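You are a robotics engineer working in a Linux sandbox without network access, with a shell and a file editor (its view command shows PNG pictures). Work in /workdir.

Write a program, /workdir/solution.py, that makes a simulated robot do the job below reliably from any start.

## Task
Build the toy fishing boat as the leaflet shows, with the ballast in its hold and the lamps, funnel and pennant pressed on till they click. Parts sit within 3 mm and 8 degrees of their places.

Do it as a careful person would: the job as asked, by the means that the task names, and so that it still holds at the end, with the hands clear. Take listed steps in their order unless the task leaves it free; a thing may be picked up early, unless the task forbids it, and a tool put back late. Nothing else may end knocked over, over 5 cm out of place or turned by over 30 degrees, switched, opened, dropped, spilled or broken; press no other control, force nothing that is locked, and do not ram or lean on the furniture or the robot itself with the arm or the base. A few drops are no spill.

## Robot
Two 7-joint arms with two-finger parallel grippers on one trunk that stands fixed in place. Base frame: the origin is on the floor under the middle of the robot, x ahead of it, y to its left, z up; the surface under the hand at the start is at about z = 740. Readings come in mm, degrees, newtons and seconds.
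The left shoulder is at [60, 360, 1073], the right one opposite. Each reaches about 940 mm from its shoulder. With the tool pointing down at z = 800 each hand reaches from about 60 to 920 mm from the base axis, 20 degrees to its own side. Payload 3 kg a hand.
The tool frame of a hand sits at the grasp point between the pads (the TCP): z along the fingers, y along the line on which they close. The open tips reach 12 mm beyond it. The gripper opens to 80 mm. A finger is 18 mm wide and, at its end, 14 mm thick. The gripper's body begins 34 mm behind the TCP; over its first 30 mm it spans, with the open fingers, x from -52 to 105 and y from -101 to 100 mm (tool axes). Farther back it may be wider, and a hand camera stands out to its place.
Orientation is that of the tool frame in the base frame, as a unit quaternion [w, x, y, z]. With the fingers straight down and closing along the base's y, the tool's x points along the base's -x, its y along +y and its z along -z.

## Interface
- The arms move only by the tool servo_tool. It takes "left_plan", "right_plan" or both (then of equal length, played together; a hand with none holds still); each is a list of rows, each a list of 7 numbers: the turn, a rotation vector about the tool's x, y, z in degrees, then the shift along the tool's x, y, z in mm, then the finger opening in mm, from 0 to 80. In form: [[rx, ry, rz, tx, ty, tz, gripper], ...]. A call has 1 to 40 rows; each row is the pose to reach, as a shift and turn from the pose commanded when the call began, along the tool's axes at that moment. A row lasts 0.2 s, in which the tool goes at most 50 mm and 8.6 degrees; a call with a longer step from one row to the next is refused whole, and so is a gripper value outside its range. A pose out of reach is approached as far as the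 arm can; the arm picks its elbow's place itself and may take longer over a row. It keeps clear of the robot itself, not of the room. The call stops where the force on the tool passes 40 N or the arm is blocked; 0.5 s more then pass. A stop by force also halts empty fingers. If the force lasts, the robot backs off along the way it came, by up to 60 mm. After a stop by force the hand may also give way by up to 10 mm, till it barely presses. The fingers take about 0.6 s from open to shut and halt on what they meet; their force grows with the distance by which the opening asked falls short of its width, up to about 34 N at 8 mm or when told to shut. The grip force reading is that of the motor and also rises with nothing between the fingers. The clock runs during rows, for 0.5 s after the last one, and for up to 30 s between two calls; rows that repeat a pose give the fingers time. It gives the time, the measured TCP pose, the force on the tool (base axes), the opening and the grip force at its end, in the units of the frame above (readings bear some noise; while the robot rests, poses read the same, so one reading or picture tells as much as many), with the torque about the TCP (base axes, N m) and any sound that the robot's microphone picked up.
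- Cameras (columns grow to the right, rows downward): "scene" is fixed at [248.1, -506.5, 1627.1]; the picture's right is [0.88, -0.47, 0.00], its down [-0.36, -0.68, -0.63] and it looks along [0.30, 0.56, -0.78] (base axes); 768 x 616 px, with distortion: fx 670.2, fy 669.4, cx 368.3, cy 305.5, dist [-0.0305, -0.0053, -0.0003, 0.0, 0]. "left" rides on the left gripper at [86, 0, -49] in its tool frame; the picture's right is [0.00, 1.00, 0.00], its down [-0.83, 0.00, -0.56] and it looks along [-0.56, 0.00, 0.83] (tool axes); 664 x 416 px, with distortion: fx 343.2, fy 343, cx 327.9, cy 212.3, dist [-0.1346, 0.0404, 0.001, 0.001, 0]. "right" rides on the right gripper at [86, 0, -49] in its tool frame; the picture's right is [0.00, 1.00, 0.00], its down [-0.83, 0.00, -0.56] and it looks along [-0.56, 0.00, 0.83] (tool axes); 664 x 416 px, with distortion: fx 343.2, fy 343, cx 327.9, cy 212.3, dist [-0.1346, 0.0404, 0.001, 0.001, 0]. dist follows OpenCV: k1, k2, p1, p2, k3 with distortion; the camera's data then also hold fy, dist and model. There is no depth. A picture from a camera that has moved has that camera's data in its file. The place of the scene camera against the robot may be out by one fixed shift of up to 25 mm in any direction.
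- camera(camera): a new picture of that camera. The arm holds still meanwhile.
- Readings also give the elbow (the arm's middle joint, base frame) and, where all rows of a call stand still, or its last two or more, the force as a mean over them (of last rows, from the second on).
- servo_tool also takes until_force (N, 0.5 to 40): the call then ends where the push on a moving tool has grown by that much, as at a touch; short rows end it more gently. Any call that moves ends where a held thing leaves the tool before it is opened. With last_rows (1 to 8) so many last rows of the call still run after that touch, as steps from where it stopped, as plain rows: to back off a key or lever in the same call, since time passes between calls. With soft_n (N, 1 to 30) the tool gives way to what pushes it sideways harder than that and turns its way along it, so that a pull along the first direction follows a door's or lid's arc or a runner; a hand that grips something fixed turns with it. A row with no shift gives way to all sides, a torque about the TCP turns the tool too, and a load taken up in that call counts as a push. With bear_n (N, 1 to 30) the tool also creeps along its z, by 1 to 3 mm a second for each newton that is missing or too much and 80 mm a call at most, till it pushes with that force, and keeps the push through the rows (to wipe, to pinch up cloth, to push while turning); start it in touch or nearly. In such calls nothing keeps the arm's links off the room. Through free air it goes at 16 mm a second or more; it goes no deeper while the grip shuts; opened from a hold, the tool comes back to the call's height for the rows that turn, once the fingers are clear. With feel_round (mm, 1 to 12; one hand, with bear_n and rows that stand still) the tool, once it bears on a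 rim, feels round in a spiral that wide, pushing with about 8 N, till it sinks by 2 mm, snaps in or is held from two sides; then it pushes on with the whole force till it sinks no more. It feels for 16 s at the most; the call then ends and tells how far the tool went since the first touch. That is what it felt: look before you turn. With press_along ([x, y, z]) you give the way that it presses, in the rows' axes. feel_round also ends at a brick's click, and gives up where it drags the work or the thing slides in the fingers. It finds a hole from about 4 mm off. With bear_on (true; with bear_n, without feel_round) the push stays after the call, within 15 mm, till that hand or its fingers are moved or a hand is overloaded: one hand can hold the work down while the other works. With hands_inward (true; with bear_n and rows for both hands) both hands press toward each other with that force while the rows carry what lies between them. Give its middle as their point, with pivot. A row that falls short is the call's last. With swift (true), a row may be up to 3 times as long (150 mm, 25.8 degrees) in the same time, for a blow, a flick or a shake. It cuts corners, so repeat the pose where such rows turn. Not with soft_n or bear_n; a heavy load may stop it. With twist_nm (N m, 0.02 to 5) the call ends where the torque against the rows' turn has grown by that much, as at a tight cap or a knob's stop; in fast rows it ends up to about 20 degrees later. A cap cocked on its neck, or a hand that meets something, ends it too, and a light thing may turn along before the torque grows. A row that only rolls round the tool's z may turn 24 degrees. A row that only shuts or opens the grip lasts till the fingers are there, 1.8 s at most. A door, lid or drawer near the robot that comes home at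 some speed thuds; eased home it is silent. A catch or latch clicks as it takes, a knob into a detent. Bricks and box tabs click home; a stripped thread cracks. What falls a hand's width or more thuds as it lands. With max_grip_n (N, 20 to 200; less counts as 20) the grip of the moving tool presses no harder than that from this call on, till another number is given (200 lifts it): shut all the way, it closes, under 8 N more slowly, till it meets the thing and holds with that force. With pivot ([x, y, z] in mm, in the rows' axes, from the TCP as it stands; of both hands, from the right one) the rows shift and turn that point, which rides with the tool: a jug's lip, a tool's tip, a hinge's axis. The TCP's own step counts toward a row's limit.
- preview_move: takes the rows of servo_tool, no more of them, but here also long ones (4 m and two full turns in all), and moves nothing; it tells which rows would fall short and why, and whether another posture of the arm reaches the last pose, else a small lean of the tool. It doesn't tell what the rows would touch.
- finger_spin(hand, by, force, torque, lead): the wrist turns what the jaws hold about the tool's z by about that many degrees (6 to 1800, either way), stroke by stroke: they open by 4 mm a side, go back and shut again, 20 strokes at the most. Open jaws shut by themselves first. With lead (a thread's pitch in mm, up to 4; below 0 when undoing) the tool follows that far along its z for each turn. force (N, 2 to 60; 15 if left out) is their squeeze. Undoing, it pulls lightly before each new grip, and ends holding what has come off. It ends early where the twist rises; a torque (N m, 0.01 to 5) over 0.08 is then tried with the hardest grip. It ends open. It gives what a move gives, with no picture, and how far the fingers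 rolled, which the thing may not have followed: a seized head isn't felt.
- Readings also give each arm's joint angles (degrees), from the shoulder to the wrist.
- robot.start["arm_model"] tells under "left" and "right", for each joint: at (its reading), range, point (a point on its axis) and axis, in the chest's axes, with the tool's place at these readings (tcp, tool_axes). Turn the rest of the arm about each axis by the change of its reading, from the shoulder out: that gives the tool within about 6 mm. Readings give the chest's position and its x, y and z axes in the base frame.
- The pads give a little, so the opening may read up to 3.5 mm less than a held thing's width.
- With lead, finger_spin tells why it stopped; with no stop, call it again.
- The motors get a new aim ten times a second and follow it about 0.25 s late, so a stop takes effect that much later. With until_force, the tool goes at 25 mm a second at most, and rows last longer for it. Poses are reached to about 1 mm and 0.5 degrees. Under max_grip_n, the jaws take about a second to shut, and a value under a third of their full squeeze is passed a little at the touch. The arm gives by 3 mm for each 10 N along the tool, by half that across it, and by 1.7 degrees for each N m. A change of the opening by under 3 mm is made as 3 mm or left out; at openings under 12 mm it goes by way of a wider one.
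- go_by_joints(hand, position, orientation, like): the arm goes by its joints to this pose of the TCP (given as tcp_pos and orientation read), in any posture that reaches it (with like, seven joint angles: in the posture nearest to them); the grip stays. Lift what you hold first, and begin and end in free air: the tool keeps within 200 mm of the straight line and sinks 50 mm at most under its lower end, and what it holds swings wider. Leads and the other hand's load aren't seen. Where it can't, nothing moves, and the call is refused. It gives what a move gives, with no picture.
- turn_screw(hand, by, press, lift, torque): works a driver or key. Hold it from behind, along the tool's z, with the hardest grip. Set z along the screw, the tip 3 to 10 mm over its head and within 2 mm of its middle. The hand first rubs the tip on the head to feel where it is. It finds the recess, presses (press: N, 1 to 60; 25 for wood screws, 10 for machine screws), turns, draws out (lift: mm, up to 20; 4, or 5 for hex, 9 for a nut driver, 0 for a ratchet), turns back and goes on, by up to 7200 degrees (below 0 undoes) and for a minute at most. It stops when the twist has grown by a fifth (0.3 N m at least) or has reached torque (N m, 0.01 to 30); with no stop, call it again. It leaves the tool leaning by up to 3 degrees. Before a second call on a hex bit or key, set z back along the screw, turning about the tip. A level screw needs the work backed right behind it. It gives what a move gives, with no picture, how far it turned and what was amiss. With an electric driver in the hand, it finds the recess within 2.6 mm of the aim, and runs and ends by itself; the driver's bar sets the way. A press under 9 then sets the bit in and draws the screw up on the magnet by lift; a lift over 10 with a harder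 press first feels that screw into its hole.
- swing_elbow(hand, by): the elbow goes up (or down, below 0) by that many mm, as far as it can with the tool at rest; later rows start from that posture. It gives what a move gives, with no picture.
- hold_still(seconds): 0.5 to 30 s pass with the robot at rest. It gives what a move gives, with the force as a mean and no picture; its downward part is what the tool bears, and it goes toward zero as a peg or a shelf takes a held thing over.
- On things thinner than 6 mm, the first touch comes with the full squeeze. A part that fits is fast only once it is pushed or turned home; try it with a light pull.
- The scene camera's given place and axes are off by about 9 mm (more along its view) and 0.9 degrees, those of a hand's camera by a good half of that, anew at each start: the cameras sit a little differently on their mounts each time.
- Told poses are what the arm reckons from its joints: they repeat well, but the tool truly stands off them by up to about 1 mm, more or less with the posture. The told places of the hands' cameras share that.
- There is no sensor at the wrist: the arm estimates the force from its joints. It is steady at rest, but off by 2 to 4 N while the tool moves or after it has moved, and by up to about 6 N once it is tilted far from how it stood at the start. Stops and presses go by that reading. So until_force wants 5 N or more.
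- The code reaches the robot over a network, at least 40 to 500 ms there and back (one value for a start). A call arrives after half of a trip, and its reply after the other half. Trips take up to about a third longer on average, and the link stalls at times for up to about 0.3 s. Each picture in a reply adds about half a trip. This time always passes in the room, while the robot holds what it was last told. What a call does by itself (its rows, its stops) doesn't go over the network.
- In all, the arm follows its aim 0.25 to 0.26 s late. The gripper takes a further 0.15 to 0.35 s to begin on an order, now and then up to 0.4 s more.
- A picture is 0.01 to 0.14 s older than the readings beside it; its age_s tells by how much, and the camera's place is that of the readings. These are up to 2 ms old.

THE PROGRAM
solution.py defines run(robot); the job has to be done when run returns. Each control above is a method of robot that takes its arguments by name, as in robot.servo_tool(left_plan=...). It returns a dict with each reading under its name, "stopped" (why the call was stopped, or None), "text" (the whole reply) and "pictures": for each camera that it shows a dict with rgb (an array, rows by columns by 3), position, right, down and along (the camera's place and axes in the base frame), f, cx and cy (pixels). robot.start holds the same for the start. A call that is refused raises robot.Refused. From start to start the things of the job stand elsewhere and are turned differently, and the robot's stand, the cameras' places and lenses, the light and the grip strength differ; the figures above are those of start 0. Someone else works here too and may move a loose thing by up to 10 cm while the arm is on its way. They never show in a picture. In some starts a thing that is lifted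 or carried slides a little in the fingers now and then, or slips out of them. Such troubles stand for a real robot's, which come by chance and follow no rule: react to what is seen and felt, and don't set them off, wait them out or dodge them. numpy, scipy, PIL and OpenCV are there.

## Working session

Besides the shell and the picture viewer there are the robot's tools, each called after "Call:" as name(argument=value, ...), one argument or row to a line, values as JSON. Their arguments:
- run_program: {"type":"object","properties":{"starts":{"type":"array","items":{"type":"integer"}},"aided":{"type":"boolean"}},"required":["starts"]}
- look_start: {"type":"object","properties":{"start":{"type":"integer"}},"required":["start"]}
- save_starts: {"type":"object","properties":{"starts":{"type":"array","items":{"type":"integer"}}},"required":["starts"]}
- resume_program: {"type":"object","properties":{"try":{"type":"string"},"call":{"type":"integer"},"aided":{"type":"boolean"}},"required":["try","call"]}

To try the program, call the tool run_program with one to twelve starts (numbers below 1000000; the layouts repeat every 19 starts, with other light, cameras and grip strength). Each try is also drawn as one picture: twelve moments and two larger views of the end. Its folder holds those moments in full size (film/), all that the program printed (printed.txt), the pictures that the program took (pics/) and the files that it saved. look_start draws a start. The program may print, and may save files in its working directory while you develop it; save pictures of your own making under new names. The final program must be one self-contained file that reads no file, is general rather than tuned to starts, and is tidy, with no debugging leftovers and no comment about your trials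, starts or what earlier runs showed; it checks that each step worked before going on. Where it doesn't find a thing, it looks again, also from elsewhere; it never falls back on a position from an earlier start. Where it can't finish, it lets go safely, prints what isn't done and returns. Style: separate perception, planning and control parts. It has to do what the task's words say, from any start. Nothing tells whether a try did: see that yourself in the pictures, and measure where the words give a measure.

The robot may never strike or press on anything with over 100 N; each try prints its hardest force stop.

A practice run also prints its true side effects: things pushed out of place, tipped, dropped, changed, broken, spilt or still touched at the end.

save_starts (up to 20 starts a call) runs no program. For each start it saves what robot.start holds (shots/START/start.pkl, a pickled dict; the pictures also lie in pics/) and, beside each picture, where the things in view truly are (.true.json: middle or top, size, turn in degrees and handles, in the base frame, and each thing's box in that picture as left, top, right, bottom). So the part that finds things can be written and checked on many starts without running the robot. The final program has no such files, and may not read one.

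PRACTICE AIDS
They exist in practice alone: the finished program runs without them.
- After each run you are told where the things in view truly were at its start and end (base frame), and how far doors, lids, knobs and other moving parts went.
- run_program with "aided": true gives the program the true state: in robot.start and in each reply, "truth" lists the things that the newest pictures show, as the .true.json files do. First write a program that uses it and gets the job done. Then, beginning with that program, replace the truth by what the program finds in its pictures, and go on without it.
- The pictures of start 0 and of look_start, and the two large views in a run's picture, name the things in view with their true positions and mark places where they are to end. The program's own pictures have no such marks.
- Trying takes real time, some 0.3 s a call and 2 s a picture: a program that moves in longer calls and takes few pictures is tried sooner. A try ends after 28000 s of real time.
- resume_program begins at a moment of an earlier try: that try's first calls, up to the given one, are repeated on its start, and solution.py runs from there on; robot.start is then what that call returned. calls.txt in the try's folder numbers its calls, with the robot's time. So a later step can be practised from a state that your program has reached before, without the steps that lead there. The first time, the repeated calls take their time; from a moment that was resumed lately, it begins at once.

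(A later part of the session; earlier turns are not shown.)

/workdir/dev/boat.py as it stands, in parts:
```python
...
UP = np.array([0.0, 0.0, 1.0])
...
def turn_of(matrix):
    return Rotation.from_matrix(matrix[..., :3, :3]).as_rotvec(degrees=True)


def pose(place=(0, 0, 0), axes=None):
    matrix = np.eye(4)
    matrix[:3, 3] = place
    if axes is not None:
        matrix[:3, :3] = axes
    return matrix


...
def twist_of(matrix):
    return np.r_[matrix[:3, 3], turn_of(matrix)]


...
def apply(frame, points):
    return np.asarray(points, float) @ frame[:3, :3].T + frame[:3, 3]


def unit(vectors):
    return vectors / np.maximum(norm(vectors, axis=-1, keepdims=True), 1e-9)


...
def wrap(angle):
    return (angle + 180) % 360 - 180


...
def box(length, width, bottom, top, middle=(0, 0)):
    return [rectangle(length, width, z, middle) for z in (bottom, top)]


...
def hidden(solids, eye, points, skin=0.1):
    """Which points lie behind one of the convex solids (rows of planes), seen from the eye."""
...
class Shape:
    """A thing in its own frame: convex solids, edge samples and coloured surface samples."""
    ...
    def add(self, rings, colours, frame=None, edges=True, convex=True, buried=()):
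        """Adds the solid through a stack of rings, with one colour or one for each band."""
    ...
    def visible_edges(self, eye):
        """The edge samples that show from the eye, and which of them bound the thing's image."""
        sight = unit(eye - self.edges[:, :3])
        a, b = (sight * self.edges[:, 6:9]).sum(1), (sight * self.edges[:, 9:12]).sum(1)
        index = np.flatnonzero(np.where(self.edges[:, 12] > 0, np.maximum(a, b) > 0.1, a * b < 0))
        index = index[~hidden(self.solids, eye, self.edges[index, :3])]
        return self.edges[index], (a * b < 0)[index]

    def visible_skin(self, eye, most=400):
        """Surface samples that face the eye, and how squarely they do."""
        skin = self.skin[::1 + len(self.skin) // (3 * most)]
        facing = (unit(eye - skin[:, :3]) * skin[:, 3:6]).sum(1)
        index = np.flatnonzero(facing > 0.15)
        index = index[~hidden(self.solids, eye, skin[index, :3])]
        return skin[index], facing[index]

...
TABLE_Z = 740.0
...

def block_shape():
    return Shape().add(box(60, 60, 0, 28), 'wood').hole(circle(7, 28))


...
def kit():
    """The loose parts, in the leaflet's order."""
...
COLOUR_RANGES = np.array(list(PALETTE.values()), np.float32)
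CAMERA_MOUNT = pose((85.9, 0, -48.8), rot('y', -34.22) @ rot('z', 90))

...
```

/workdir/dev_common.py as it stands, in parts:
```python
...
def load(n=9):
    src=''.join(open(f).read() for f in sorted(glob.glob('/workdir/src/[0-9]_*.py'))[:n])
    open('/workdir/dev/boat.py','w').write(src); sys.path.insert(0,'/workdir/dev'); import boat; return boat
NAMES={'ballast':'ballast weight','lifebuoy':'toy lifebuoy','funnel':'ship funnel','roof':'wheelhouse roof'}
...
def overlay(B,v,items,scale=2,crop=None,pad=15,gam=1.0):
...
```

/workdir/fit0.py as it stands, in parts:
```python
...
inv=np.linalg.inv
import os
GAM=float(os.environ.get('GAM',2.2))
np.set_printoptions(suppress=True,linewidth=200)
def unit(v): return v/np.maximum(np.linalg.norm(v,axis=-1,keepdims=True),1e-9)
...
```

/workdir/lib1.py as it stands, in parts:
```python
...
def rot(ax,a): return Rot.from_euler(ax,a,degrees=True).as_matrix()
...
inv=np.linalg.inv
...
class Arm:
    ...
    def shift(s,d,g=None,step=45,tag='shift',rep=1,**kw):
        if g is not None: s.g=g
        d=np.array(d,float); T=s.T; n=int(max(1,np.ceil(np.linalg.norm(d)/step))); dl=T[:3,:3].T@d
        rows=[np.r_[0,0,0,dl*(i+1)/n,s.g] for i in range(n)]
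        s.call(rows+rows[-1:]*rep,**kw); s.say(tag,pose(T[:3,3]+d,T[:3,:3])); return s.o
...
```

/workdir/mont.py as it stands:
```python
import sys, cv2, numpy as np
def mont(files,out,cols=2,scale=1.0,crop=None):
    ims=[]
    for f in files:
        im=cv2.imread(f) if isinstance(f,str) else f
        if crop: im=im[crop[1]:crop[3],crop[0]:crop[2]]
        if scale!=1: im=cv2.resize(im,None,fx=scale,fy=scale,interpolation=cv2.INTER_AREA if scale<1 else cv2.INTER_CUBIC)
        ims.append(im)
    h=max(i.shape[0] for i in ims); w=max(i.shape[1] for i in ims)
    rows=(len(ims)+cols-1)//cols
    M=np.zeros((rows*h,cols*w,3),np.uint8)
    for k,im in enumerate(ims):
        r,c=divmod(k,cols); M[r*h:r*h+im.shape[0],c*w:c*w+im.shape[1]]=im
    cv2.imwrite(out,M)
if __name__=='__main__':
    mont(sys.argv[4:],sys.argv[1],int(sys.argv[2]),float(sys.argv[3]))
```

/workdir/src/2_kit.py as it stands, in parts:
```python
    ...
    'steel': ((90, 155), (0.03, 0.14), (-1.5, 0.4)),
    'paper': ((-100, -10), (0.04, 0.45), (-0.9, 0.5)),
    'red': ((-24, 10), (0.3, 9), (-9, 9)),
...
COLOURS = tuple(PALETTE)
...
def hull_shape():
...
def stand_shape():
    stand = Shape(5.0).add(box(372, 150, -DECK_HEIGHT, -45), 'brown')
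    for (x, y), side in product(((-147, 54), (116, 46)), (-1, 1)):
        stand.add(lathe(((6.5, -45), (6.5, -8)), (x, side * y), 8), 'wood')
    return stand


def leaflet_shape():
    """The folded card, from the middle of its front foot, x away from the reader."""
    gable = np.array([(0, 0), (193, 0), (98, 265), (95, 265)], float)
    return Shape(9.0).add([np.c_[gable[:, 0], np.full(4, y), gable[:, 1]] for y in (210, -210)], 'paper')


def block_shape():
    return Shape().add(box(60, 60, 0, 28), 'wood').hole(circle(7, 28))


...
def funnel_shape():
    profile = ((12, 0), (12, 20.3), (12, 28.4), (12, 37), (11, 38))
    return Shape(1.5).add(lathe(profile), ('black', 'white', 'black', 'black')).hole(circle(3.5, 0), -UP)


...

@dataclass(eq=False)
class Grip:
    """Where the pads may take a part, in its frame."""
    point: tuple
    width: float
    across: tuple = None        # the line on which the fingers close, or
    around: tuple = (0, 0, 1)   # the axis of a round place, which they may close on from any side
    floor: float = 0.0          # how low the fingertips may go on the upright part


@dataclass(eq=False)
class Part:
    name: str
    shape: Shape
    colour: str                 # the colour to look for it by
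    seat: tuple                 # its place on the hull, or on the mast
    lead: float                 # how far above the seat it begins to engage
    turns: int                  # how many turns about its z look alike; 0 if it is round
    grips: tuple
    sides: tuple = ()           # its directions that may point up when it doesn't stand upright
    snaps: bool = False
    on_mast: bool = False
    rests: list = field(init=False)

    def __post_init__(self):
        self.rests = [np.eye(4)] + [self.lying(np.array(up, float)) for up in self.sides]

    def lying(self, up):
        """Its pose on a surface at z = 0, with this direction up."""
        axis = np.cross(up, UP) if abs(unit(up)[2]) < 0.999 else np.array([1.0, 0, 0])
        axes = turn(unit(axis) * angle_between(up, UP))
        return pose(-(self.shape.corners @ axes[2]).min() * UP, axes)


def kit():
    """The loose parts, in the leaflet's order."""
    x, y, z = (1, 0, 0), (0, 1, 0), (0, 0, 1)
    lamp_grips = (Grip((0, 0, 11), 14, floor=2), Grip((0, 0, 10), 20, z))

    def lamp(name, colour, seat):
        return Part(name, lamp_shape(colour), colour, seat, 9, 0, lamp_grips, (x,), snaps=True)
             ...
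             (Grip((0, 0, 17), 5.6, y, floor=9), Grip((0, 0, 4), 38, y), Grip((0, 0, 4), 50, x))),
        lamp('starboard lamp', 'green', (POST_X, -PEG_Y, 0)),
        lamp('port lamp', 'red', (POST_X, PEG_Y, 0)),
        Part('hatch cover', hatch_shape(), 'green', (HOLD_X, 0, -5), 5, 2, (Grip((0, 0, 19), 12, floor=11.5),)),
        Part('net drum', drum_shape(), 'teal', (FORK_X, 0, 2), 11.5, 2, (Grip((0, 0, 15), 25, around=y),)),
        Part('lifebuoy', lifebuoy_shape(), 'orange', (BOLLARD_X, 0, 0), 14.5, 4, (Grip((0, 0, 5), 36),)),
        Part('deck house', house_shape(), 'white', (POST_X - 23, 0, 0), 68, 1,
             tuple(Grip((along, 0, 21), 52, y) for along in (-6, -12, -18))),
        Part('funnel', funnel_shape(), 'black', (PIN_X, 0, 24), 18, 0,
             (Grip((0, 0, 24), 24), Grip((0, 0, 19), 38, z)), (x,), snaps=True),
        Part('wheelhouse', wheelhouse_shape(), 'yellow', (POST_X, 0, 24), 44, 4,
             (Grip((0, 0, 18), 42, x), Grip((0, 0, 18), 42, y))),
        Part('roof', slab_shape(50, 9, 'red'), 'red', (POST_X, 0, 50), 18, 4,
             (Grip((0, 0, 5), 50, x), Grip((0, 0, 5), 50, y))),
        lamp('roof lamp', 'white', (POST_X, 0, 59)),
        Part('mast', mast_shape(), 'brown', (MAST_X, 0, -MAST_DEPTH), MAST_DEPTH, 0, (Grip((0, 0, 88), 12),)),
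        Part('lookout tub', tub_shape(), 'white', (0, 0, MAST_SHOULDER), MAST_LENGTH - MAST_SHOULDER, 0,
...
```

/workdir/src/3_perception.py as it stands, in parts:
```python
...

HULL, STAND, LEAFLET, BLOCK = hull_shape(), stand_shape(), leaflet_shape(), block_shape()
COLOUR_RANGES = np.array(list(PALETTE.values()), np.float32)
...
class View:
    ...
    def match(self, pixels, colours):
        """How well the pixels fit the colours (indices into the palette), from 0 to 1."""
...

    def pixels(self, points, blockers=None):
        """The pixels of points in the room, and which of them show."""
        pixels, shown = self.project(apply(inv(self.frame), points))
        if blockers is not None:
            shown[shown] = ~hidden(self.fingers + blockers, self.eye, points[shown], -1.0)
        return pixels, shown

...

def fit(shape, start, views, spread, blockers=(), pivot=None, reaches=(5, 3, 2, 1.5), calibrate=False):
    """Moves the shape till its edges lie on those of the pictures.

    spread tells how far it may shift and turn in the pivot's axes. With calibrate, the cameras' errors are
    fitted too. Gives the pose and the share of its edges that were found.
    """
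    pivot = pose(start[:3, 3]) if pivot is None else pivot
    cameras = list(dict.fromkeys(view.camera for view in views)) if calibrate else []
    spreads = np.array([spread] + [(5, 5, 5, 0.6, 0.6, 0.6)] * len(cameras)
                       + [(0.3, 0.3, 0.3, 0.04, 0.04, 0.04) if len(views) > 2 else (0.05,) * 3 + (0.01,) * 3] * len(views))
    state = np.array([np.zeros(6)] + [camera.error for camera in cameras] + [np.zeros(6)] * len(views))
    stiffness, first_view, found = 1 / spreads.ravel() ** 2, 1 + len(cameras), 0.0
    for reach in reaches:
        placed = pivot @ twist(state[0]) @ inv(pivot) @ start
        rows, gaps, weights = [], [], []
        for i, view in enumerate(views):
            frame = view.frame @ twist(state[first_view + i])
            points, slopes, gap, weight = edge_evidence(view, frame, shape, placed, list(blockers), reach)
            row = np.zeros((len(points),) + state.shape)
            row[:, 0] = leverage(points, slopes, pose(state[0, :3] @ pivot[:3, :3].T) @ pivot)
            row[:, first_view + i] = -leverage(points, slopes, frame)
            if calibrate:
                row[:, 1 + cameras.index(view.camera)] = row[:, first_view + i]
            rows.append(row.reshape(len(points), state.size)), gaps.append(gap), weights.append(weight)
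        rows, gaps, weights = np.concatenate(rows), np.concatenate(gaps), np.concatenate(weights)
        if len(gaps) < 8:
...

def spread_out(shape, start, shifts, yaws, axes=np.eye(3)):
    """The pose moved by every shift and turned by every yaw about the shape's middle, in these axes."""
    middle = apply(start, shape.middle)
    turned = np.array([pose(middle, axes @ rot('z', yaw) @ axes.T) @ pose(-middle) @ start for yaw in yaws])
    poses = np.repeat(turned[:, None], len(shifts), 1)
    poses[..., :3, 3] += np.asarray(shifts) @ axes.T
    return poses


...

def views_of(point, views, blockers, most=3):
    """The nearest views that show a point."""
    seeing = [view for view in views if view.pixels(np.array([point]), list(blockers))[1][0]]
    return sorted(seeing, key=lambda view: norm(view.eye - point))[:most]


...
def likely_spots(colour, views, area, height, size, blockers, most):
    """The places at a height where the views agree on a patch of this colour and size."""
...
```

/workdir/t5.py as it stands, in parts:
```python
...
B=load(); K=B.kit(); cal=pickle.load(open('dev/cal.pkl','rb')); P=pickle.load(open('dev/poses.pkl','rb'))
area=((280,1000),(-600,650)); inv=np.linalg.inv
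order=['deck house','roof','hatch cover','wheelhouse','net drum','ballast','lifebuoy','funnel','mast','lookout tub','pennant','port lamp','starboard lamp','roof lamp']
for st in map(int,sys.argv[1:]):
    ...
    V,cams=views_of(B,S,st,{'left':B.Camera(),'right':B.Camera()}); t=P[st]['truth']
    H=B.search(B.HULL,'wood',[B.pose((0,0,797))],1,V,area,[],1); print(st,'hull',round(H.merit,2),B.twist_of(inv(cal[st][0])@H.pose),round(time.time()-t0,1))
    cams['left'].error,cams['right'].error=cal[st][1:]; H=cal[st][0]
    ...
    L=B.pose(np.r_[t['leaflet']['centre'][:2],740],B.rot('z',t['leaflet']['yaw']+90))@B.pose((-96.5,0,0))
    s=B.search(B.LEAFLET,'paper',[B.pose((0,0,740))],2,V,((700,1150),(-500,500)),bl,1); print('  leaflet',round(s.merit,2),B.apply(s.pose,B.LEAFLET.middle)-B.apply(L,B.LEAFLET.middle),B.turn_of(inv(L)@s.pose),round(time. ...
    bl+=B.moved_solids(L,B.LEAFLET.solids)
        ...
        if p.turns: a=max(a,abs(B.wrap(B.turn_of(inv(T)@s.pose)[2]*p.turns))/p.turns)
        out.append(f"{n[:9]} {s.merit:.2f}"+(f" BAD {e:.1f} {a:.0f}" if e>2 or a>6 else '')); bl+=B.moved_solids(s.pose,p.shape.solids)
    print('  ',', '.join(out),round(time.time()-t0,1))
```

View /workdir/v/a.png

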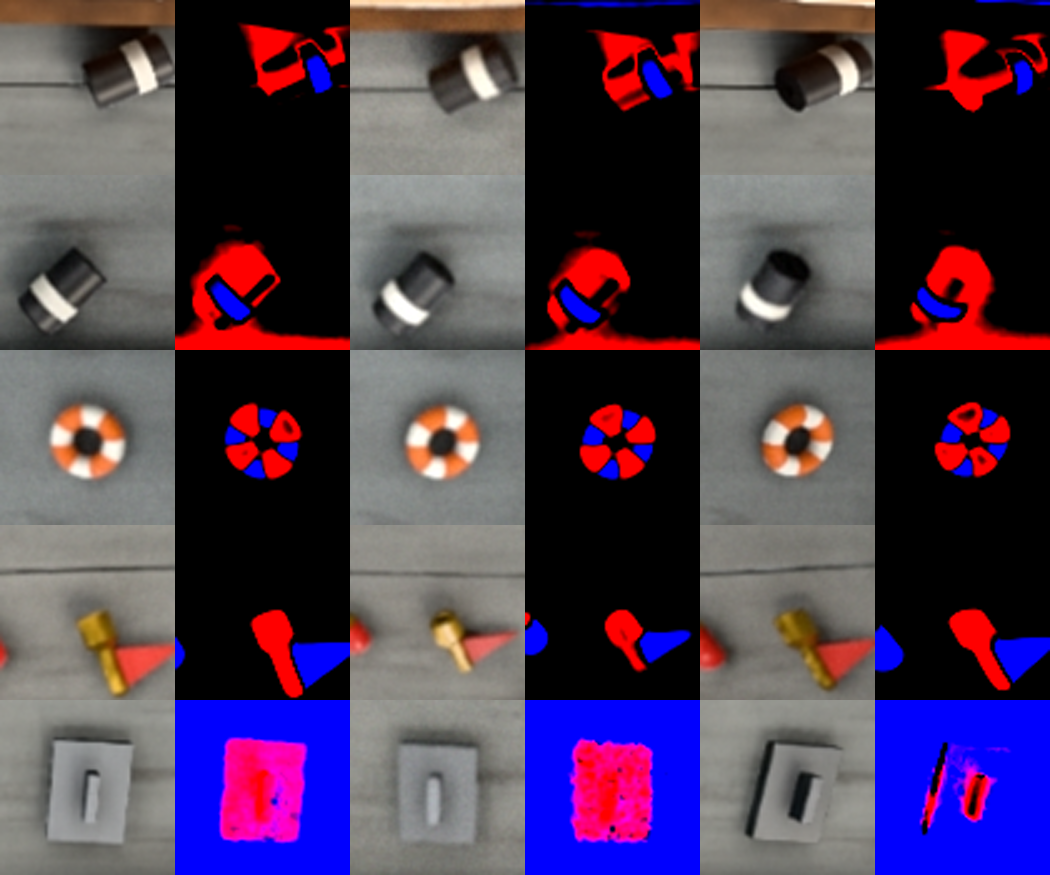

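View /workdir/v/b.png

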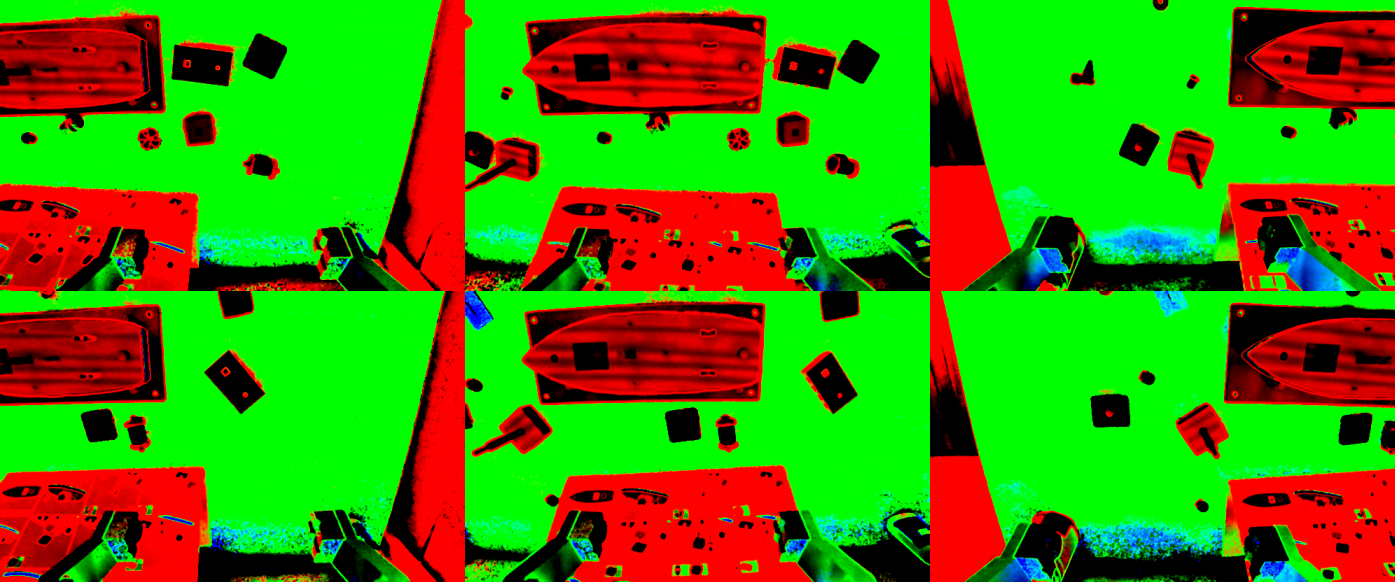

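```bash
cd /workdir && python3 - <<'EOF'
s=open('src/2_kit.py').read()
s=s.replace("'paper': ((-100, -10), (0.04, 0.45), (-0.9, 0.5))","'paper': ((-100, -20), (0.04, 0.24), (-0.9, 0.5))")
s=s.replace('''def leaflet_shape():
    """The folded card, from the middle of its front foot, x away from the reader."""
    gable = np.array([(0, 0), (193, 0), (98, 265), (95, 265)], float)
''','''def leaflet_shape(depth):
    """The folded card, from the middle of its front foot, x away from the reader; of little depth, its page."""
    gable = np.array([(0, 0), (depth, 0), (96, 265), (95, 265)], float)
''')
s=s.replace("funnel_shape(), 'black'","funnel_shape(), 'white'")
open('src/2_kit.py','w').write(s)
s=open('src/3_perception.py').read()
s=s.replace("HULL, STAND, LEAFLET, BLOCK = hull_shape(), stand_shape(), leaflet_shape(), block_shape()","HULL, STAND, BLOCK, LEAFLET, PAGE = hull_shape(), stand_shape(), block_shape(), leaflet_shape(193), leaflet_shape(1)")
a=s.index("def spread_out"); b=s.index("def views_of")
s=s[:a]+'''def spread_out(start, middle, shifts, yaws):
    """The pose turned by every yaw about an upright through its own point, and moved by every shift."""
    middle = apply(start, middle)
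    poses = np.array([[pose(middle, rot('z', yaw)) @ pose(-middle) @ start] * len(shifts) for yaw in yaws])
    poses[..., :3, 3] += shifts
    return poses


def colour_gain(shape, poses, views, most=160):
    """For each pose, how much of the shape's image has the right colours, less what has not."""
    skin = shape.skin[::1 + len(shape.skin) // most]
    colours = skin[:, 6].astype(int)
    axes = np.swapaxes(poses[..., :3, :3], -1, -2)
    points, normals = skin[:, :3] @ axes + poses[..., None, :3, 3], skin[:, 3:6] @ axes
    gain = 0
    for view in views:
        pixels, shown = view.pixels(points)
        facing = np.maximum((unit(view.eye - points) * normals).sum(-1), 0)
        gain = gain + shown * facing * (view.match(pixels, colours) - 0.35)
    return gain @ np.bincount(colours)[colours] ** -0.5


def align_colours(shape, start, middle, turns, views, reach):
    """The two best poses by colour, of all yaws and of the shifts within reach along the table."""
    grid = np.array([(x, y, 0) for x, y in product((-1, 0, 1), repeat=2)], float)
    yaws = np.arange(0, 360 / turns, 15) if turns else np.zeros(1)
    poses = spread_out(start, middle, np.r_[grid * reach, grid[[0, 2, 6, 8]] * reach / 2], yaws)
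    gains, found = colour_gain(shape, poses, views), []
    first = gains.max(1).argmax()
    others = np.where(abs(wrap((yaws - yaws[first]) * turns)) > 50, gains.max(1), -np.inf)
    for i in [first] + [others.argmax()] * bool(turns):
        best = poses[i, gains[i].argmax()]
        for scale in (0.5, 0.5, 0.25, 0.25, 0.12, 0.06):
            near = spread_out(best, middle, grid * reach * scale, (0, -16 * scale, 16 * scale) if turns else (0,))
            best = near.reshape(-1, 4, 4)[colour_gain(shape, near, views).argmax()]
        found.append(best)
    return found


def likeness(shape, placed, views, blockers, colour=None):
    """How well the shape's image has its colours, and its surroundings lack this colour, from 0 to 1."""
    inside, outside = [np.zeros((0, 2))], [np.zeros(0)]
    for view in views:
        eye = apply(inv(placed), view.eye)
        skin, facing = shape.visible_skin(eye)
        pixels, shown = view.pixels(apply(placed, skin[:, :3]), blockers)
        lit = 0.4 + 0.6 * np.maximum(skin[:, 3:6] @ placed[2, :3], 0)
        inside.append(np.c_[view.match(pixels, skin[:, 6].astype(int)), facing * lit][shown])
        if colour:
            edges, bounding = shape.visible_edges(eye)
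            rim = edges[bounding]
            side = unit(np.cross(rim[:, 3:6], eye - rim[:, :3]))
            beside = rim[:, :3] + 3.5 * side * np.sign((side * (rim[:, 6:9] + rim[:, 9:12])).sum(1))[:, None]
            beside = beside[~hidden(shape.solids, eye, 2 * beside - eye)]
            pixels, shown = view.pixels(apply(placed, beside), blockers)
            outside.append(view.match(pixels[shown], COLOURS.index(colour)))
    inside, outside = np.concatenate(inside), np.concatenate(outside)
    return inside[:, 0] @ inside[:, 1] / (inside[:, 1].sum() + 2) * (1 - outside.sum() / (len(outside) + 2))


'''+s[b:]
a=s.index("@dataclass\nclass Sighting")
s=s[:a]+'''@dataclass
class Sighting:
    pose: np.ndarray
    edges: float = 0.0      # the share of its edges that were found
    colours: float = 0.0    # how well its colours fit

    @property
    def merit(self):
        return np.sqrt(self.edges * self.colours)


def best_of(sightings):
    return max(sightings, key=lambda sighting: sighting.merit)


def settle(shape, guess, views, blockers, colour=None, shift=3.0, lean=0.2, reaches=(5, 3, 2, 1.5)):
    """Fits a thing that rests on a level surface, and judges the result."""
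    placed, found = fit(shape, guess, views, (shift, shift, 1, lean, lean, 15), blockers,
                        pose(apply(guess, shape.middle)), reaches)
    return Sighting(placed, found, likeness(shape, placed, views, blockers, colour))


def search(shape, colour, rests, turns, views, area, blockers, spots=4):
    """The best sighting of a shape in an area. Each rest is a pose that it may have there, but for place and yaw."""
    patch = shape.skin[shape.skin[:, 6] == COLOURS.index(colour), :3]
    middle, tasks, best = patch.mean(0), [], Sighting(np.eye(4))
    for rest in rests:
        size = np.sqrt(np.prod(np.ptp(apply(rest, patch), axis=0)[:2]))
        found = likely_spots(colour, views, area, apply(rest, middle)[2], size, blockers, spots)
        tasks += [(rank, rest, size, spot) for rank, spot in enumerate(found)]
    for rank in range(spots):
        for _, rest, size, spot in (task for task in tasks if task[0] == rank):
            near = views_of(spot, views, blockers)
            start, alike = pose(spot - apply(rest, middle)) @ rest, turns if rest[2, 2] > 0.9 else 1
            guesses = align_colours(shape, start, middle, alike, near, 0.3 * size) if near else []
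            best = best_of([best] + [settle(shape, guess, near, blockers, colour) for guess in guesses])
        if best.merit > 0.76:
            break
    return best


'''
s=s.replace("list(blockers)","blockers").replace("blockers=(), pivot","blockers, pivot")
open('src/3_perception.py','w').write(s)
s=open('t5.py').read().replace("B.search(B.LEAFLET,'paper',[B.pose((0,0,740))],2","B.search(B.PAGE,'paper',[B.pose((0,0,740))],1")
open('t5.py','w').write(s)
EOF
export OMP_NUM_THREADS=1 OPENBLAS_NUM_THREADS=1; (python3 t5.py 0 1 2 3 4 5 6 7 8 > dev/o1.txt &  python3 t5.py 9 10 11 12 13 14 15 16 17 18 > dev/o2.txt; wait); cat dev/o1.txt dev/o2.txt
```

```text
0 hull 0.66 [-1.09  0.92 -0.76 -0.02  0.11  0.03] 0.4
  leaflet 0.3 [ 8.91 16.4  -0.02] [-0.03  0.01 -1.98] 0.6
   block 0.87 1.0, deck hous 0.89, roof 0.89, hatch cov 0.75, wheelhous 0.83, net drum 0.79, ballast 0.90, lifebuoy 0.76, funnel 0.39 BAD 684.5 90, mast 0.85, lookout t 0.81, pennant 0.75 BAD 2.5 0, port lamp 0.72, starboard 0.86, roof lamp 0.84 11.4
1 hull 0.36 [ 2.98 -2.83  0.46  0.05  0.06 -0.01] 0.4
  leaflet 0.33 [ 7.17 12.28 -0.04] [-0.01  0.01 -1.9 ] 0.5
   block 0.84 1.3, deck hous 0.95, roof 0.89, hatch cov 0.79, wheelhous 0.87, net drum 0.78, ballast 0.68, lifebuoy 0.76, funnel 0.27 BAD 373.6 82, mast 0.86, lookout t 0.36 BAD 513.0 0, pennant 0.71 BAD 2.1 0, port lamp 0.68, starboard 0.74, roof lamp 0.84 11.6
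2 hull 0.66 [ 8.31 -2.64 -3.48  0.04  0.06 -0.5 ] 0.3
  leaflet 0.27 [  2.21 -50.51  -0.02] [-0.    0.01 27.72] 0.5
   block 0.86 1.5, deck hous 0.79 BAD 1.4 180, roof 0.88, hatch cov 0.78 BAD 2.4 0, wheelhous 0.85, net drum 0.78, ballast 0.83, lifebuoy 0.69, funnel 0.63, mast 0.84, lookout t 0.76, pennant 0.67 BAD 2.1 0, port lamp 0.74, starboard 0.75, roof lamp 0.66 11.3
3 hull 0.4 [ 4.4   0.53 -0.03  0.06  0.06 -2.34] 0.4
  leaflet 0.3 [  8.49 -55.61  -0.08] [-0.01  0.   23.98] 0.5
   block 0.91 1.0, deck hous 0.89, roof 0.87, hatch cov 0.84, wheelhous 0.95, net drum 0.79, ballast 0.86, lifebuoy 0.12 BAD 504.3 7, funnel 0.73, mast 0.86, lookout t 0.79, pennant 0.66 BAD 3.7 1, port lamp 0.75, starboard 0.75, roof lamp 0.82 11.5
4 hull 0.45 [-2.09 -2.13 -1.62 -0.1  -0.02 -0.  ] 0.4
  leaflet 0.32 [ 7.25 10.11 -0.03] [ 0.02 -0.01  5.45] 0.5
   block 0.89 1.6, deck hous 0.86, roof 0.89, hatch cov 0.84, wheelhous 0.88, net drum 0.80, ballast 0.94, lifebuoy 0.74, funnel 0.83, mast 0.90, lookout t 0.81, pennant 0.73 BAD 2.7 2, port lamp 0.79, starboard 0.86, roof lamp 0.81 11.6
5 hull 0.25 [-1.86 -4.85 -0.29  0.07 -0.03 -2.72] 0.5
  leaflet 0.65 [ 2.93 16.98 -0.09] [-0.02  0.02 -0.03] 0.7
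   block 0.87 0.7, deck hous 0.81 BAD 0.8 180, roof 0.90, hatch cov 0.82, wheelhous 0.92, net drum 0.79, ballast 0.93, lifebuoy 0.76, funnel 0.74, mast 0.86, lookout t 0.82, pennant 0.74 BAD 4.0 2, port lamp 0.74 BAD 1.0 7, starboard 0.77, roof lamp 0.86 11.1
6 hull 0.72 [-4.84  3.6   1.17 -0.01  0.02  0.19] 0.4
  leaflet 0.41 [11.66 79.97  0.02] [ 0.   -0.   -9.62] 0.5
   block 0.92 0.3, deck hous 0.50 BAD 5.0 8, roof 0.84, hatch cov 0.82, wheelhous 0.92, net drum 0.81, ballast 0.89, lifebuoy 0.82, funnel 0.39 BAD 209.4 96, mast 0.90, lookout t 0.83, pennant 0.70 BAD 2.2 4, port lamp 0.72, starboard 0.84, roof lamp 0.81 15.5
7 hull 0.36 [ -12.03    2.87   -0.5     0.01    0.04 -170.78] 0.5
  leaflet 0.32 [-172.53   62.92   -0.  ] [ -0.01  -0.   171.5 ] 0.7
   block 0.83 0.9, deck hous 0.93, roof 0.93, hatch cov 0.84, wheelhous 0.90, net drum 0.87, ballast 0.91, lifebuoy 0.87, funnel 0.68, mast 0.84, lookout t 0.81, pennant 0.76 BAD 2.4 2, port lamp 0.76, starboard 0.78, roof lamp 0.79 13.5
8 hull 0.48 [ 2.65 -1.66 -0.92  0.04  0.06 -1.37] 0.5
  leaflet 0.26 [  0.25 -51.25   0.  ] [-0.01 -0.   21.26] 0.6
   block 0.84 0.3, deck hous 0.85 BAD 0.6 180, roof 0.88, hatch cov 0.76, wheelhous 0.86, net drum 0.84, ballast 0.87, lifebuoy 0.69, funnel 0.32 BAD 458.2 69, mast 0.82, lookout t 0.29 BAD 365.0 0, pennant 0.71 BAD 3.9 0, port lamp 0.66, starboard 0.69 BAD 0.8 13, roof lamp 0.48 BAD 559.5 90 11.8Traceback (most recent call last):
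  File "/workdir/t5.py", line 2, in <module>
    B=load(); K=B.kit(); cal=pickle.load(open('dev/cal.pkl','rb')); P=pickle.load(open('dev/poses.pkl','rb'))
                ^^^^^
AttributeError: module 'boat' has no attribute 'kit'
```

```bash
cd /workdir && python3 - <<'EOF'
s=open('dev_common.py').read()
s=s.replace("open('/workdir/dev/boat.py','w').write(src);","import os; open(f'/workdir/dev/boat{os.getpid()}.tmp','w').write(src); os.replace(f'/workdir/dev/boat{os.getpid()}.tmp','/workdir/dev/boat.py'); sys.dont_write_bytecode=True;")
s="import os\nos.environ['OMP_NUM_THREADS']=os.environ['OPENBLAS_NUM_THREADS']='1'\n"+s
open('dev_common.py','w').write(s)
s=open('src/2_kit.py').read()
a=s.index("def leaflet_shape"); b=s.index("def block_shape")
s=s[:a]+'''def leaflet_shape():
    """The folded card, from the middle of its front foot, x away from the reader."""
    gable = np.array([(0, 0), (193, 0), (98, 265), (95, 265)], float)
    return Shape(9.0).add([np.c_[gable[:, 0], np.full(4, y), gable[:, 1]] for y in (210, -210)], 'paper')


def page_shape():
    """What the leaflet is told by: its lower front, with bare table before it and at its sides."""
    page, leaning = Shape(6.0), pose(axes=rot('y', -70.3))
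    page.add(box(120, 420, -1, 0, (60, 0)), 'paper', leaning).add(box(30, 420, -1, 0, (-15, 0)), 'table', edges=False)
    for side in (-1, 1):
        page.add(box(120, 40, -1, 0, (60, 230 * side)), 'table', leaning, edges=False)
    page.solids, page.edges = [], page.edges[(page.edges[:, 2] < 110) & (page.edges[:, 12] > 0)]
    return page


'''+s[b:]
open('src/2_kit.py','w').write(s)
s=open('src/3_perception.py').read()
s=s.replace("leaflet_shape(193), leaflet_shape(1)","leaflet_shape(), page_shape()")
a=s.index("def align_colours"); b=s.index("def likeness")
s=s[:a]+'''def climb(shape, start, middle, views, reach, swing):
    """The pose near the start where the colours fit best, sought in ever smaller shifts and yaws."""
    for scale in (1, 1, 0.5, 0.5, 0.25, 0.12):
        near = spread_out(start, middle, NEIGHBOURS * reach * scale, np.unique([0, -swing * scale, swing * scale]))
        start = near.reshape(-1, 4, 4)[colour_gain(shape, near, views).argmax()]
    return start


'''+s[b:]
s=s.replace("CAMERA_MOUNT =","NEIGHBOURS = np.array([(x, y, 0) for x, y in product((0, -1, 1), repeat=2)], float)\nCAMERA_MOUNT =")
a=s.index("def settle")
s=s[:a]+'''def settle(shape, guess, views, blockers, colour=None, reach=5.0, lean=0.2):
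    """Fits a thing that rests on a level surface, from up to reach pixels off, and judges the result."""
    placed, found = fit(shape, guess, views, (reach, reach, 1, lean, lean, 15), blockers,
                        pose(apply(guess, shape.middle)), np.geomspace(reach, 1.5, 2 + int(np.sqrt(reach) + 0.5)))
    return Sighting(placed, found, likeness(shape, placed, views, blockers, colour))


def search(shape, colour, rests, turns, views, area, blockers, spots=8):
    """The best sighting of a shape in an area. Each rest is a pose that it may have there, but for place and yaw."""
    patch, guesses, best = shape.skin[shape.skin[:, 6] == COLOURS.index(colour)], [], Sighting(np.eye(4))
    for rest in rests:
        middle = np.average(patch[:, :3], 0, np.maximum(patch[:, 3:6] @ rest[2, :3], 0.05))
        size = np.sqrt(np.prod(np.ptp(apply(rest, patch[:, :3]), axis=0)[:2]))
        alike = turns if rest[2, 2] > 0.9 else 1
        yaws = np.arange(0, 360 / alike, 15) if alike else np.zeros(1)
        for spot in likely_spots(colour, views, area, apply(rest, middle)[2], size, blockers, spots):
            near = views_of(spot, views, blockers)
            if near:
                poses = spread_out(pose(spot - apply(rest, middle)) @ rest, middle, NEIGHBOURS * 0.2 * size, yaws)
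                gains = colour_gain(shape, poses, near) / (len(near) + 0.5)
                guesses.append((gains.max(), poses.reshape(-1, 4, 4)[gains.argmax()], middle, size, alike, near))
    for _, start, middle, size, alike, near in sorted(guesses, key=lambda guess: -guess[0])[:3 + len(rests)]:
        start = climb(shape, start, middle, near, 0.12 * size, 8 * bool(alike))
        found = [settle(shape, start, near, blockers, colour, 4 + size / 10)]
        if alike in (1, 2):
            other_way = spread_out(found[0].pose, shape.middle, NEIGHBOURS[:1], [180 / alike])[0, 0]
            found.append(settle(shape, other_way, near, blockers, colour, 4 + size / 10))
        best = best_of([best] + found)
        if best.merit > 0.76:
            break
    return best


def find_leaflet(views):
    shifts = [(x, y, 0) for x, y in product(range(660, 1040, 20), range(-400, 450, 40))]
    poses = spread_out(pose(TABLE_Z * UP), np.zeros(3), shifts, range(-24, 25, 8))
    start = climb(PAGE, poses.reshape(-1, 4, 4)[colour_gain(PAGE, poses, views).argmax()], np.zeros(3), views, 12, 3)
    return settle(PAGE, start, views, [], reach=8)


'''
open('src/3_perception.py','w').write(s)
s=open('t5.py').read().replace("B.search(B.PAGE,'paper',[B.pose((0,0,740))],1,V,((700,1150),(-500,500)),bl,1)","B.find_leaflet(V)").replace("e>2 or a>6","e>4 or a>8").replace("'funnel','mast','lookout tub','pennant','port lamp','starboard lamp','roof lamp'","'mast','lookout tub','funnel','pennant','port lamp','starboard lamp','roof lamp'")
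s=s.replace("print(st,'hull',round(H.merit,2),B.twist_of(inv(cal[st][0])@H.pose),round(time.time()-t0,1))","print(st,'hull',round(H.merit,2),B.twist_of(inv(cal[st][0])@H.pose)[[0,1,5]],end='')").replace("B.turn_of(inv(L)@s.pose),","B.turn_of(inv(L)@s.pose)[2].round(1),").replace("{n[:9]}","{n[:2]+n[-2:]}")
open('t5.py','w').write(s)
EOF
(python3 t5.py 0 1 2 3 4 5 6 7 8 > dev/o1.txt &  python3 t5.py 9 10 11 12 13 14 15 16 17 18 > dev/o2.txt; wait); cat dev/o1.txt dev/o2.txt
```

```text
0 hull 0.65 [-1.    0.91  0.02]  leaflet 0.76 [ 3.75 -8.22  0.12] 0.1 1.9
   block 0.87 1.0, dese 0.89, roof 0.89, haer 0.75, whse 0.83, neum 0.79, bast 0.90, lioy 0.75, mast 0.85, loub 0.30 BAD 577.4 0, fuel 0.72, pent 0.75, pomp 0.72, stmp 0.87, romp 0.85 15.3
1 hull 0.48 [-2.21 -1.95  0.84]  leaflet 0.81 [ 1.15 -9.82  1.76] -0.2 2.0
   block 0.84 1.3, dese 0.95, roof 0.89, haer 0.79, whse 0.87, neum 0.76, bast 0.68, lioy 0.76, mast 0.87, loub 0.13 BAD 508.3 0, fuel 0.62, pent 0.71, pomp 0.68, stmp 0.74, romp 0.84 18.5
2 hull 0.62 [ 7.54 -2.43 -0.48]  leaflet 0.84 [ 2.6  -7.42  2.98] 0.1 2.8
   block 0.86 1.5, dese 0.87, roof 0.88, haer 0.79, whse 0.85, neum 0.78, bast 0.83, lioy 0.68, mast 0.85, loub 0.76, fuel 0.64, pent 0.66, pomp 0.74, stmp 0.76, romp 0.22 BAD 373.3 90 14.1
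3 hull 0.69 [1.59 2.77 0.35]  leaflet 0.81 [ 1.94 -5.08  2.34] -0.1 1.4
   block 0.90 1.0, dese 0.90, roof 0.88, haer 0.84, whse 0.95, neum 0.79, bast 0.85, lioy 0.78, mast 0.87, loub 0.75, fuel 0.58 BAD 10.4 179, pent 0.67, pomp 0.75, stmp 0.74, romp 0.82 14.8
4 hull 0.43 [-1.12 -2.47 -0.07]  leaflet 0.82 [3.31 1.79 1.21] 0.3 1.4
   block 0.89 1.6, dese 0.86, roof 0.88, haer 0.84, whse 0.89, neum 0.80, bast 0.94, lioy 0.74, mast 0.90, loub 0.81, fuel 0.83, pent 0.71, pomp 0.79, stmp 0.86, romp 0.80 12.1
5 hull 0.56 [-4.51 -0.14  0.03]  leaflet 0.79 [ 3.11 -4.58  0.03] -0.0 1.9
   block 0.87 0.7, dese 0.87, roof 0.91, haer 0.82, whse 0.92, neum 0.79, bast 0.93, lioy 0.76, mast 0.87, loub 0.82, fuel 0.74, pent 0.76, pomp 0.73, stmp 0.77, romp 0.86 14.8
6 hull 0.73 [-4.85  3.36  0.17]  leaflet 0.8 [ 3.04 -1.99 -0.06] 0.1 1.9
   block 0.92 0.3, dese 0.93, roof 0.87, haer 0.82, whse 0.92, neum 0.81, bast 0.88, lioy 0.82, mast 0.89, loub 0.83, fuel 0.67, pent 0.70, pomp 0.71, stmp 0.84, romp 0.82 12.6
7 hull 0.69 [ 2.44 -0.17 -0.22]  leaflet 0.34 [ 1.35 36.66 -0.02] -17.2 1.4
   block 0.83 0.9, dese 0.93, roof 0.93, haer 0.84, whse 0.90, neum 0.86, bast 0.91, lioy 0.87, mast 0.84, loub 0.80, fuel 0.68, pent 0.75, pomp 0.76, stmp 0.77, romp 0.79 12.1
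8 hull 0.69 [1.57 0.04 0.39]  leaflet 0.82 [ 1.81 -2.22  1.73] -0.1 1.5
   block 0.84 0.3, dese 0.92, roof 0.88, haer 0.77, whse 0.86, neum 0.84, bast 0.87, lioy 0.68, mast 0.82, loub 0.79, fuel 0.70, pent 0.70, pomp 0.68, stmp 0.71, romp 0.72 BAD 1.0 12 15.1
9 hull 0.67 [-3.84  4.19  0.01]  leaflet 0.46 [11.56 38.06  0.19] -3.1 2.1
   block 0.90 0.8, dese 0.90, roof 0.86, haer 0.83, whse 0.83, neum 0.80, bast 0.84, lioy 0.84, mast 0.86, loub 0.80, fuel 0.78, pent 0.75, pomp 0.73, stmp 0.83, romp 0.71 18.1
10 hull 0.46 [ 4.48  4.15 -0.37]  leaflet 0.82 [ 3.81 -8.28  0.21] -0.5 2.2
   block 0.89 1.5, dese 0.92, roof 0.90, haer 0.86, whse 0.85, neum 0.81, bast 0.93, lioy 0.73, mast 0.86, loub 0.80, fuel 0.68, pent 0.72, pomp 0.74, stmp 0.83, romp 0.71 13.9
11 hull 0.76 [ 2.33  2.97 -0.13]  leaflet 0.81 [ 5.6   1.01 -0.16] 0.3 1.6
   block 0.89 2.6, dese 0.95, roof 0.93, haer 0.80, whse 0.93, neum 0.85, bast 0.91, lioy 0.74, mast 0.91, loub 0.82, fuel 0.73, pent 0.79, pomp 0.76, stmp 0.81, romp 0.75 11.7
12 hull 0.71 [-4.91 -1.22 -0.17]  leaflet 0.55 [-8.86  5.57  0.05] 1.9 1.5
   block 0.87 0.8, dese 0.84, roof 0.87, haer 0.80, whse 0.96, neum 0.79, bast 0.89, lioy 0.90, mast 0.90, loub 0.81, fuel 0.72, pent 0.80, pomp 0.64 BAD 0.9 13, stmp 0.80, romp 0.81 12.5
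13 hull 0.74 [ 3.25 -4.11  0.2 ]  leaflet 0.83 [ 3.44 -9.45  0.11] -0.2 1.7
   block 0.90 0.7, dese 0.89, roof 0.93, haer 0.75, whse 0.79, neum 0.78, bast 0.90, lioy 0.80, mast 0.84, loub 0.80, fuel 0.65, pent 0.76, pomp 0.72, stmp 0.84, romp 0.68 13.7
14 hull 0.57 [ 1.46 -0.01 -0.21]  leaflet 0.79 [2.31 2.47 0.95] 0.2 1.8
   block 0.91 0.8, dese 0.82, roof 0.85, haer 0.81, whse 0.88, neum 0.83, bast 0.81, lioy 0.73, mast 0.84, loub 0.81, fuel 0.70, pent 0.71, pomp 0.70, stmp 0.73, romp 0.65 12.0
15 hull 0.73 [-1.19 -0.07 -0.05]  leaflet 0.73 [ 4.08 14.77  0.21] -0.1 1.6
   block 0.89 1.6, dese 0.97, roof 0.85, haer 0.79, whse 0.93, neum 0.81, bast 0.93, lioy 0.87, mast 0.86, loub 0.83, fuel 0.74, pent 0.71 BAD 4.9 3, pomp 0.62, stmp 0.84, romp 0.77 12.5
16 hull 0.51 [-1.9   6.54 -0.49]  leaflet 0.82 [  3.53 -10.58  -0.05] 0.4 1.8
   block 0.89 1.1, dese 0.89, roof 0.93, haer 0.84, whse 0.90, neum 0.79, bast 0.90, lioy 0.81, mast 0.89, loub 0.83, fuel 0.72, pent 0.74, pomp 0.57 BAD 327.0 61, stmp 0.87, romp 0.79 14.0
17 hull 0.82 [-0.37 -0.76 -0.03]  leaflet 0.78 [ 1.29 20.84  0.17] 0.5 1.6
   block 0.87 1.2, dese 0.85, roof 0.80, haer 0.86, whse 0.92, neum 0.56, bast 0.91, lioy 0.79, mast 0.88, loub 0.77, fuel 0.77, pent 0.73, pomp 0.72, stmp 0.80, romp 0.76 14.0
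18 hull 0.62 [ 0.19  3.89 -0.  ]  leaflet 0.81 [3.28 0.43 0.11] 0.2 1.5
   block 0.86 0.8, dese 0.89, roof 0.90, haer 0.73, whse 0.88, neum 0.77, bast 0.88, lioy 0.71, mast 0.90, loub 0.85, fuel 0.63, pent 0.66, pomp 0.62, stmp 0.77, romp 0.80 13.6
```

```bash
cd /workdir && cat > t6.py <<'EOF'
from dev_common import *
from mont import mont
B=load(); K=B.kit(); P=pickle.load(open('dev/poses.pkl','rb'))
ims=[]
for st in (17,7,16):
    S=[s for s in pickle.load(open(f'data/s{st}.pkl','rb')) if s['tag']=='survey']; V,cams=views_of(B,S,st); t=P[st]['truth']
    L=B.pose(np.r_[t['leaflet']['centre'][:2],740],B.rot('z',t['leaflet']['yaw']+90))@B.pose((-96.5,0,0)); print(t['leaflet'],t['port lamp'])
    for v in (V[1],V[5]): ims.append(overlay(B,v,[(B.LEAFLET,L)],1.2,'all'))
mont(ims,'v/a.png',2)
EOF
python3 t6.py
```

```text
{'name': 'leaflet', 'centre': [982.0, 138.0, 873.0], 'size': [420.0, 193.0, 265.0], 'yaw': -90.0, 'tilt': 0, 'foot_top_z': [740.0, 1005.0]} {'name': 'port lamp', 'centre': [805.0, 251.0, 747.0], 'size': [14.0, 14.0, 20.0], 'yaw': 56.0, 'tilt': 91, 'foot_top_z': [740.0, 754.0]}
{'name': 'leaflet', 'centre': [970.0, 41.0, 873.0], 'size': [420.0, 193.0, 265.0], 'yaw': -84.0, 'tilt': 0, 'foot_top_z': [740.0, 1005.0]} {'name': 'port lamp', 'centre': [802.0, -50.0, 747.0], 'size': [14.0, 14.0, 20.0], 'yaw': 10.0, 'tilt': 91, 'foot_top_z': [740.0, 754.0]}
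{'name': 'leaflet', 'centre': [988.0, 57.0, 873.0], 'size': [420.0, 193.0, 265.0], 'yaw': -89.0, 'tilt': 0, 'foot_top_z': [740.0, 1005.0]} {'name': 'port lamp', 'centre': [790.0, 87.0, 747.0], 'size': [14.0, 14.0, 20.0], 'yaw': -151.0, 'tilt': 91, 'foot_top_z': [740.0, 754.0]}
```

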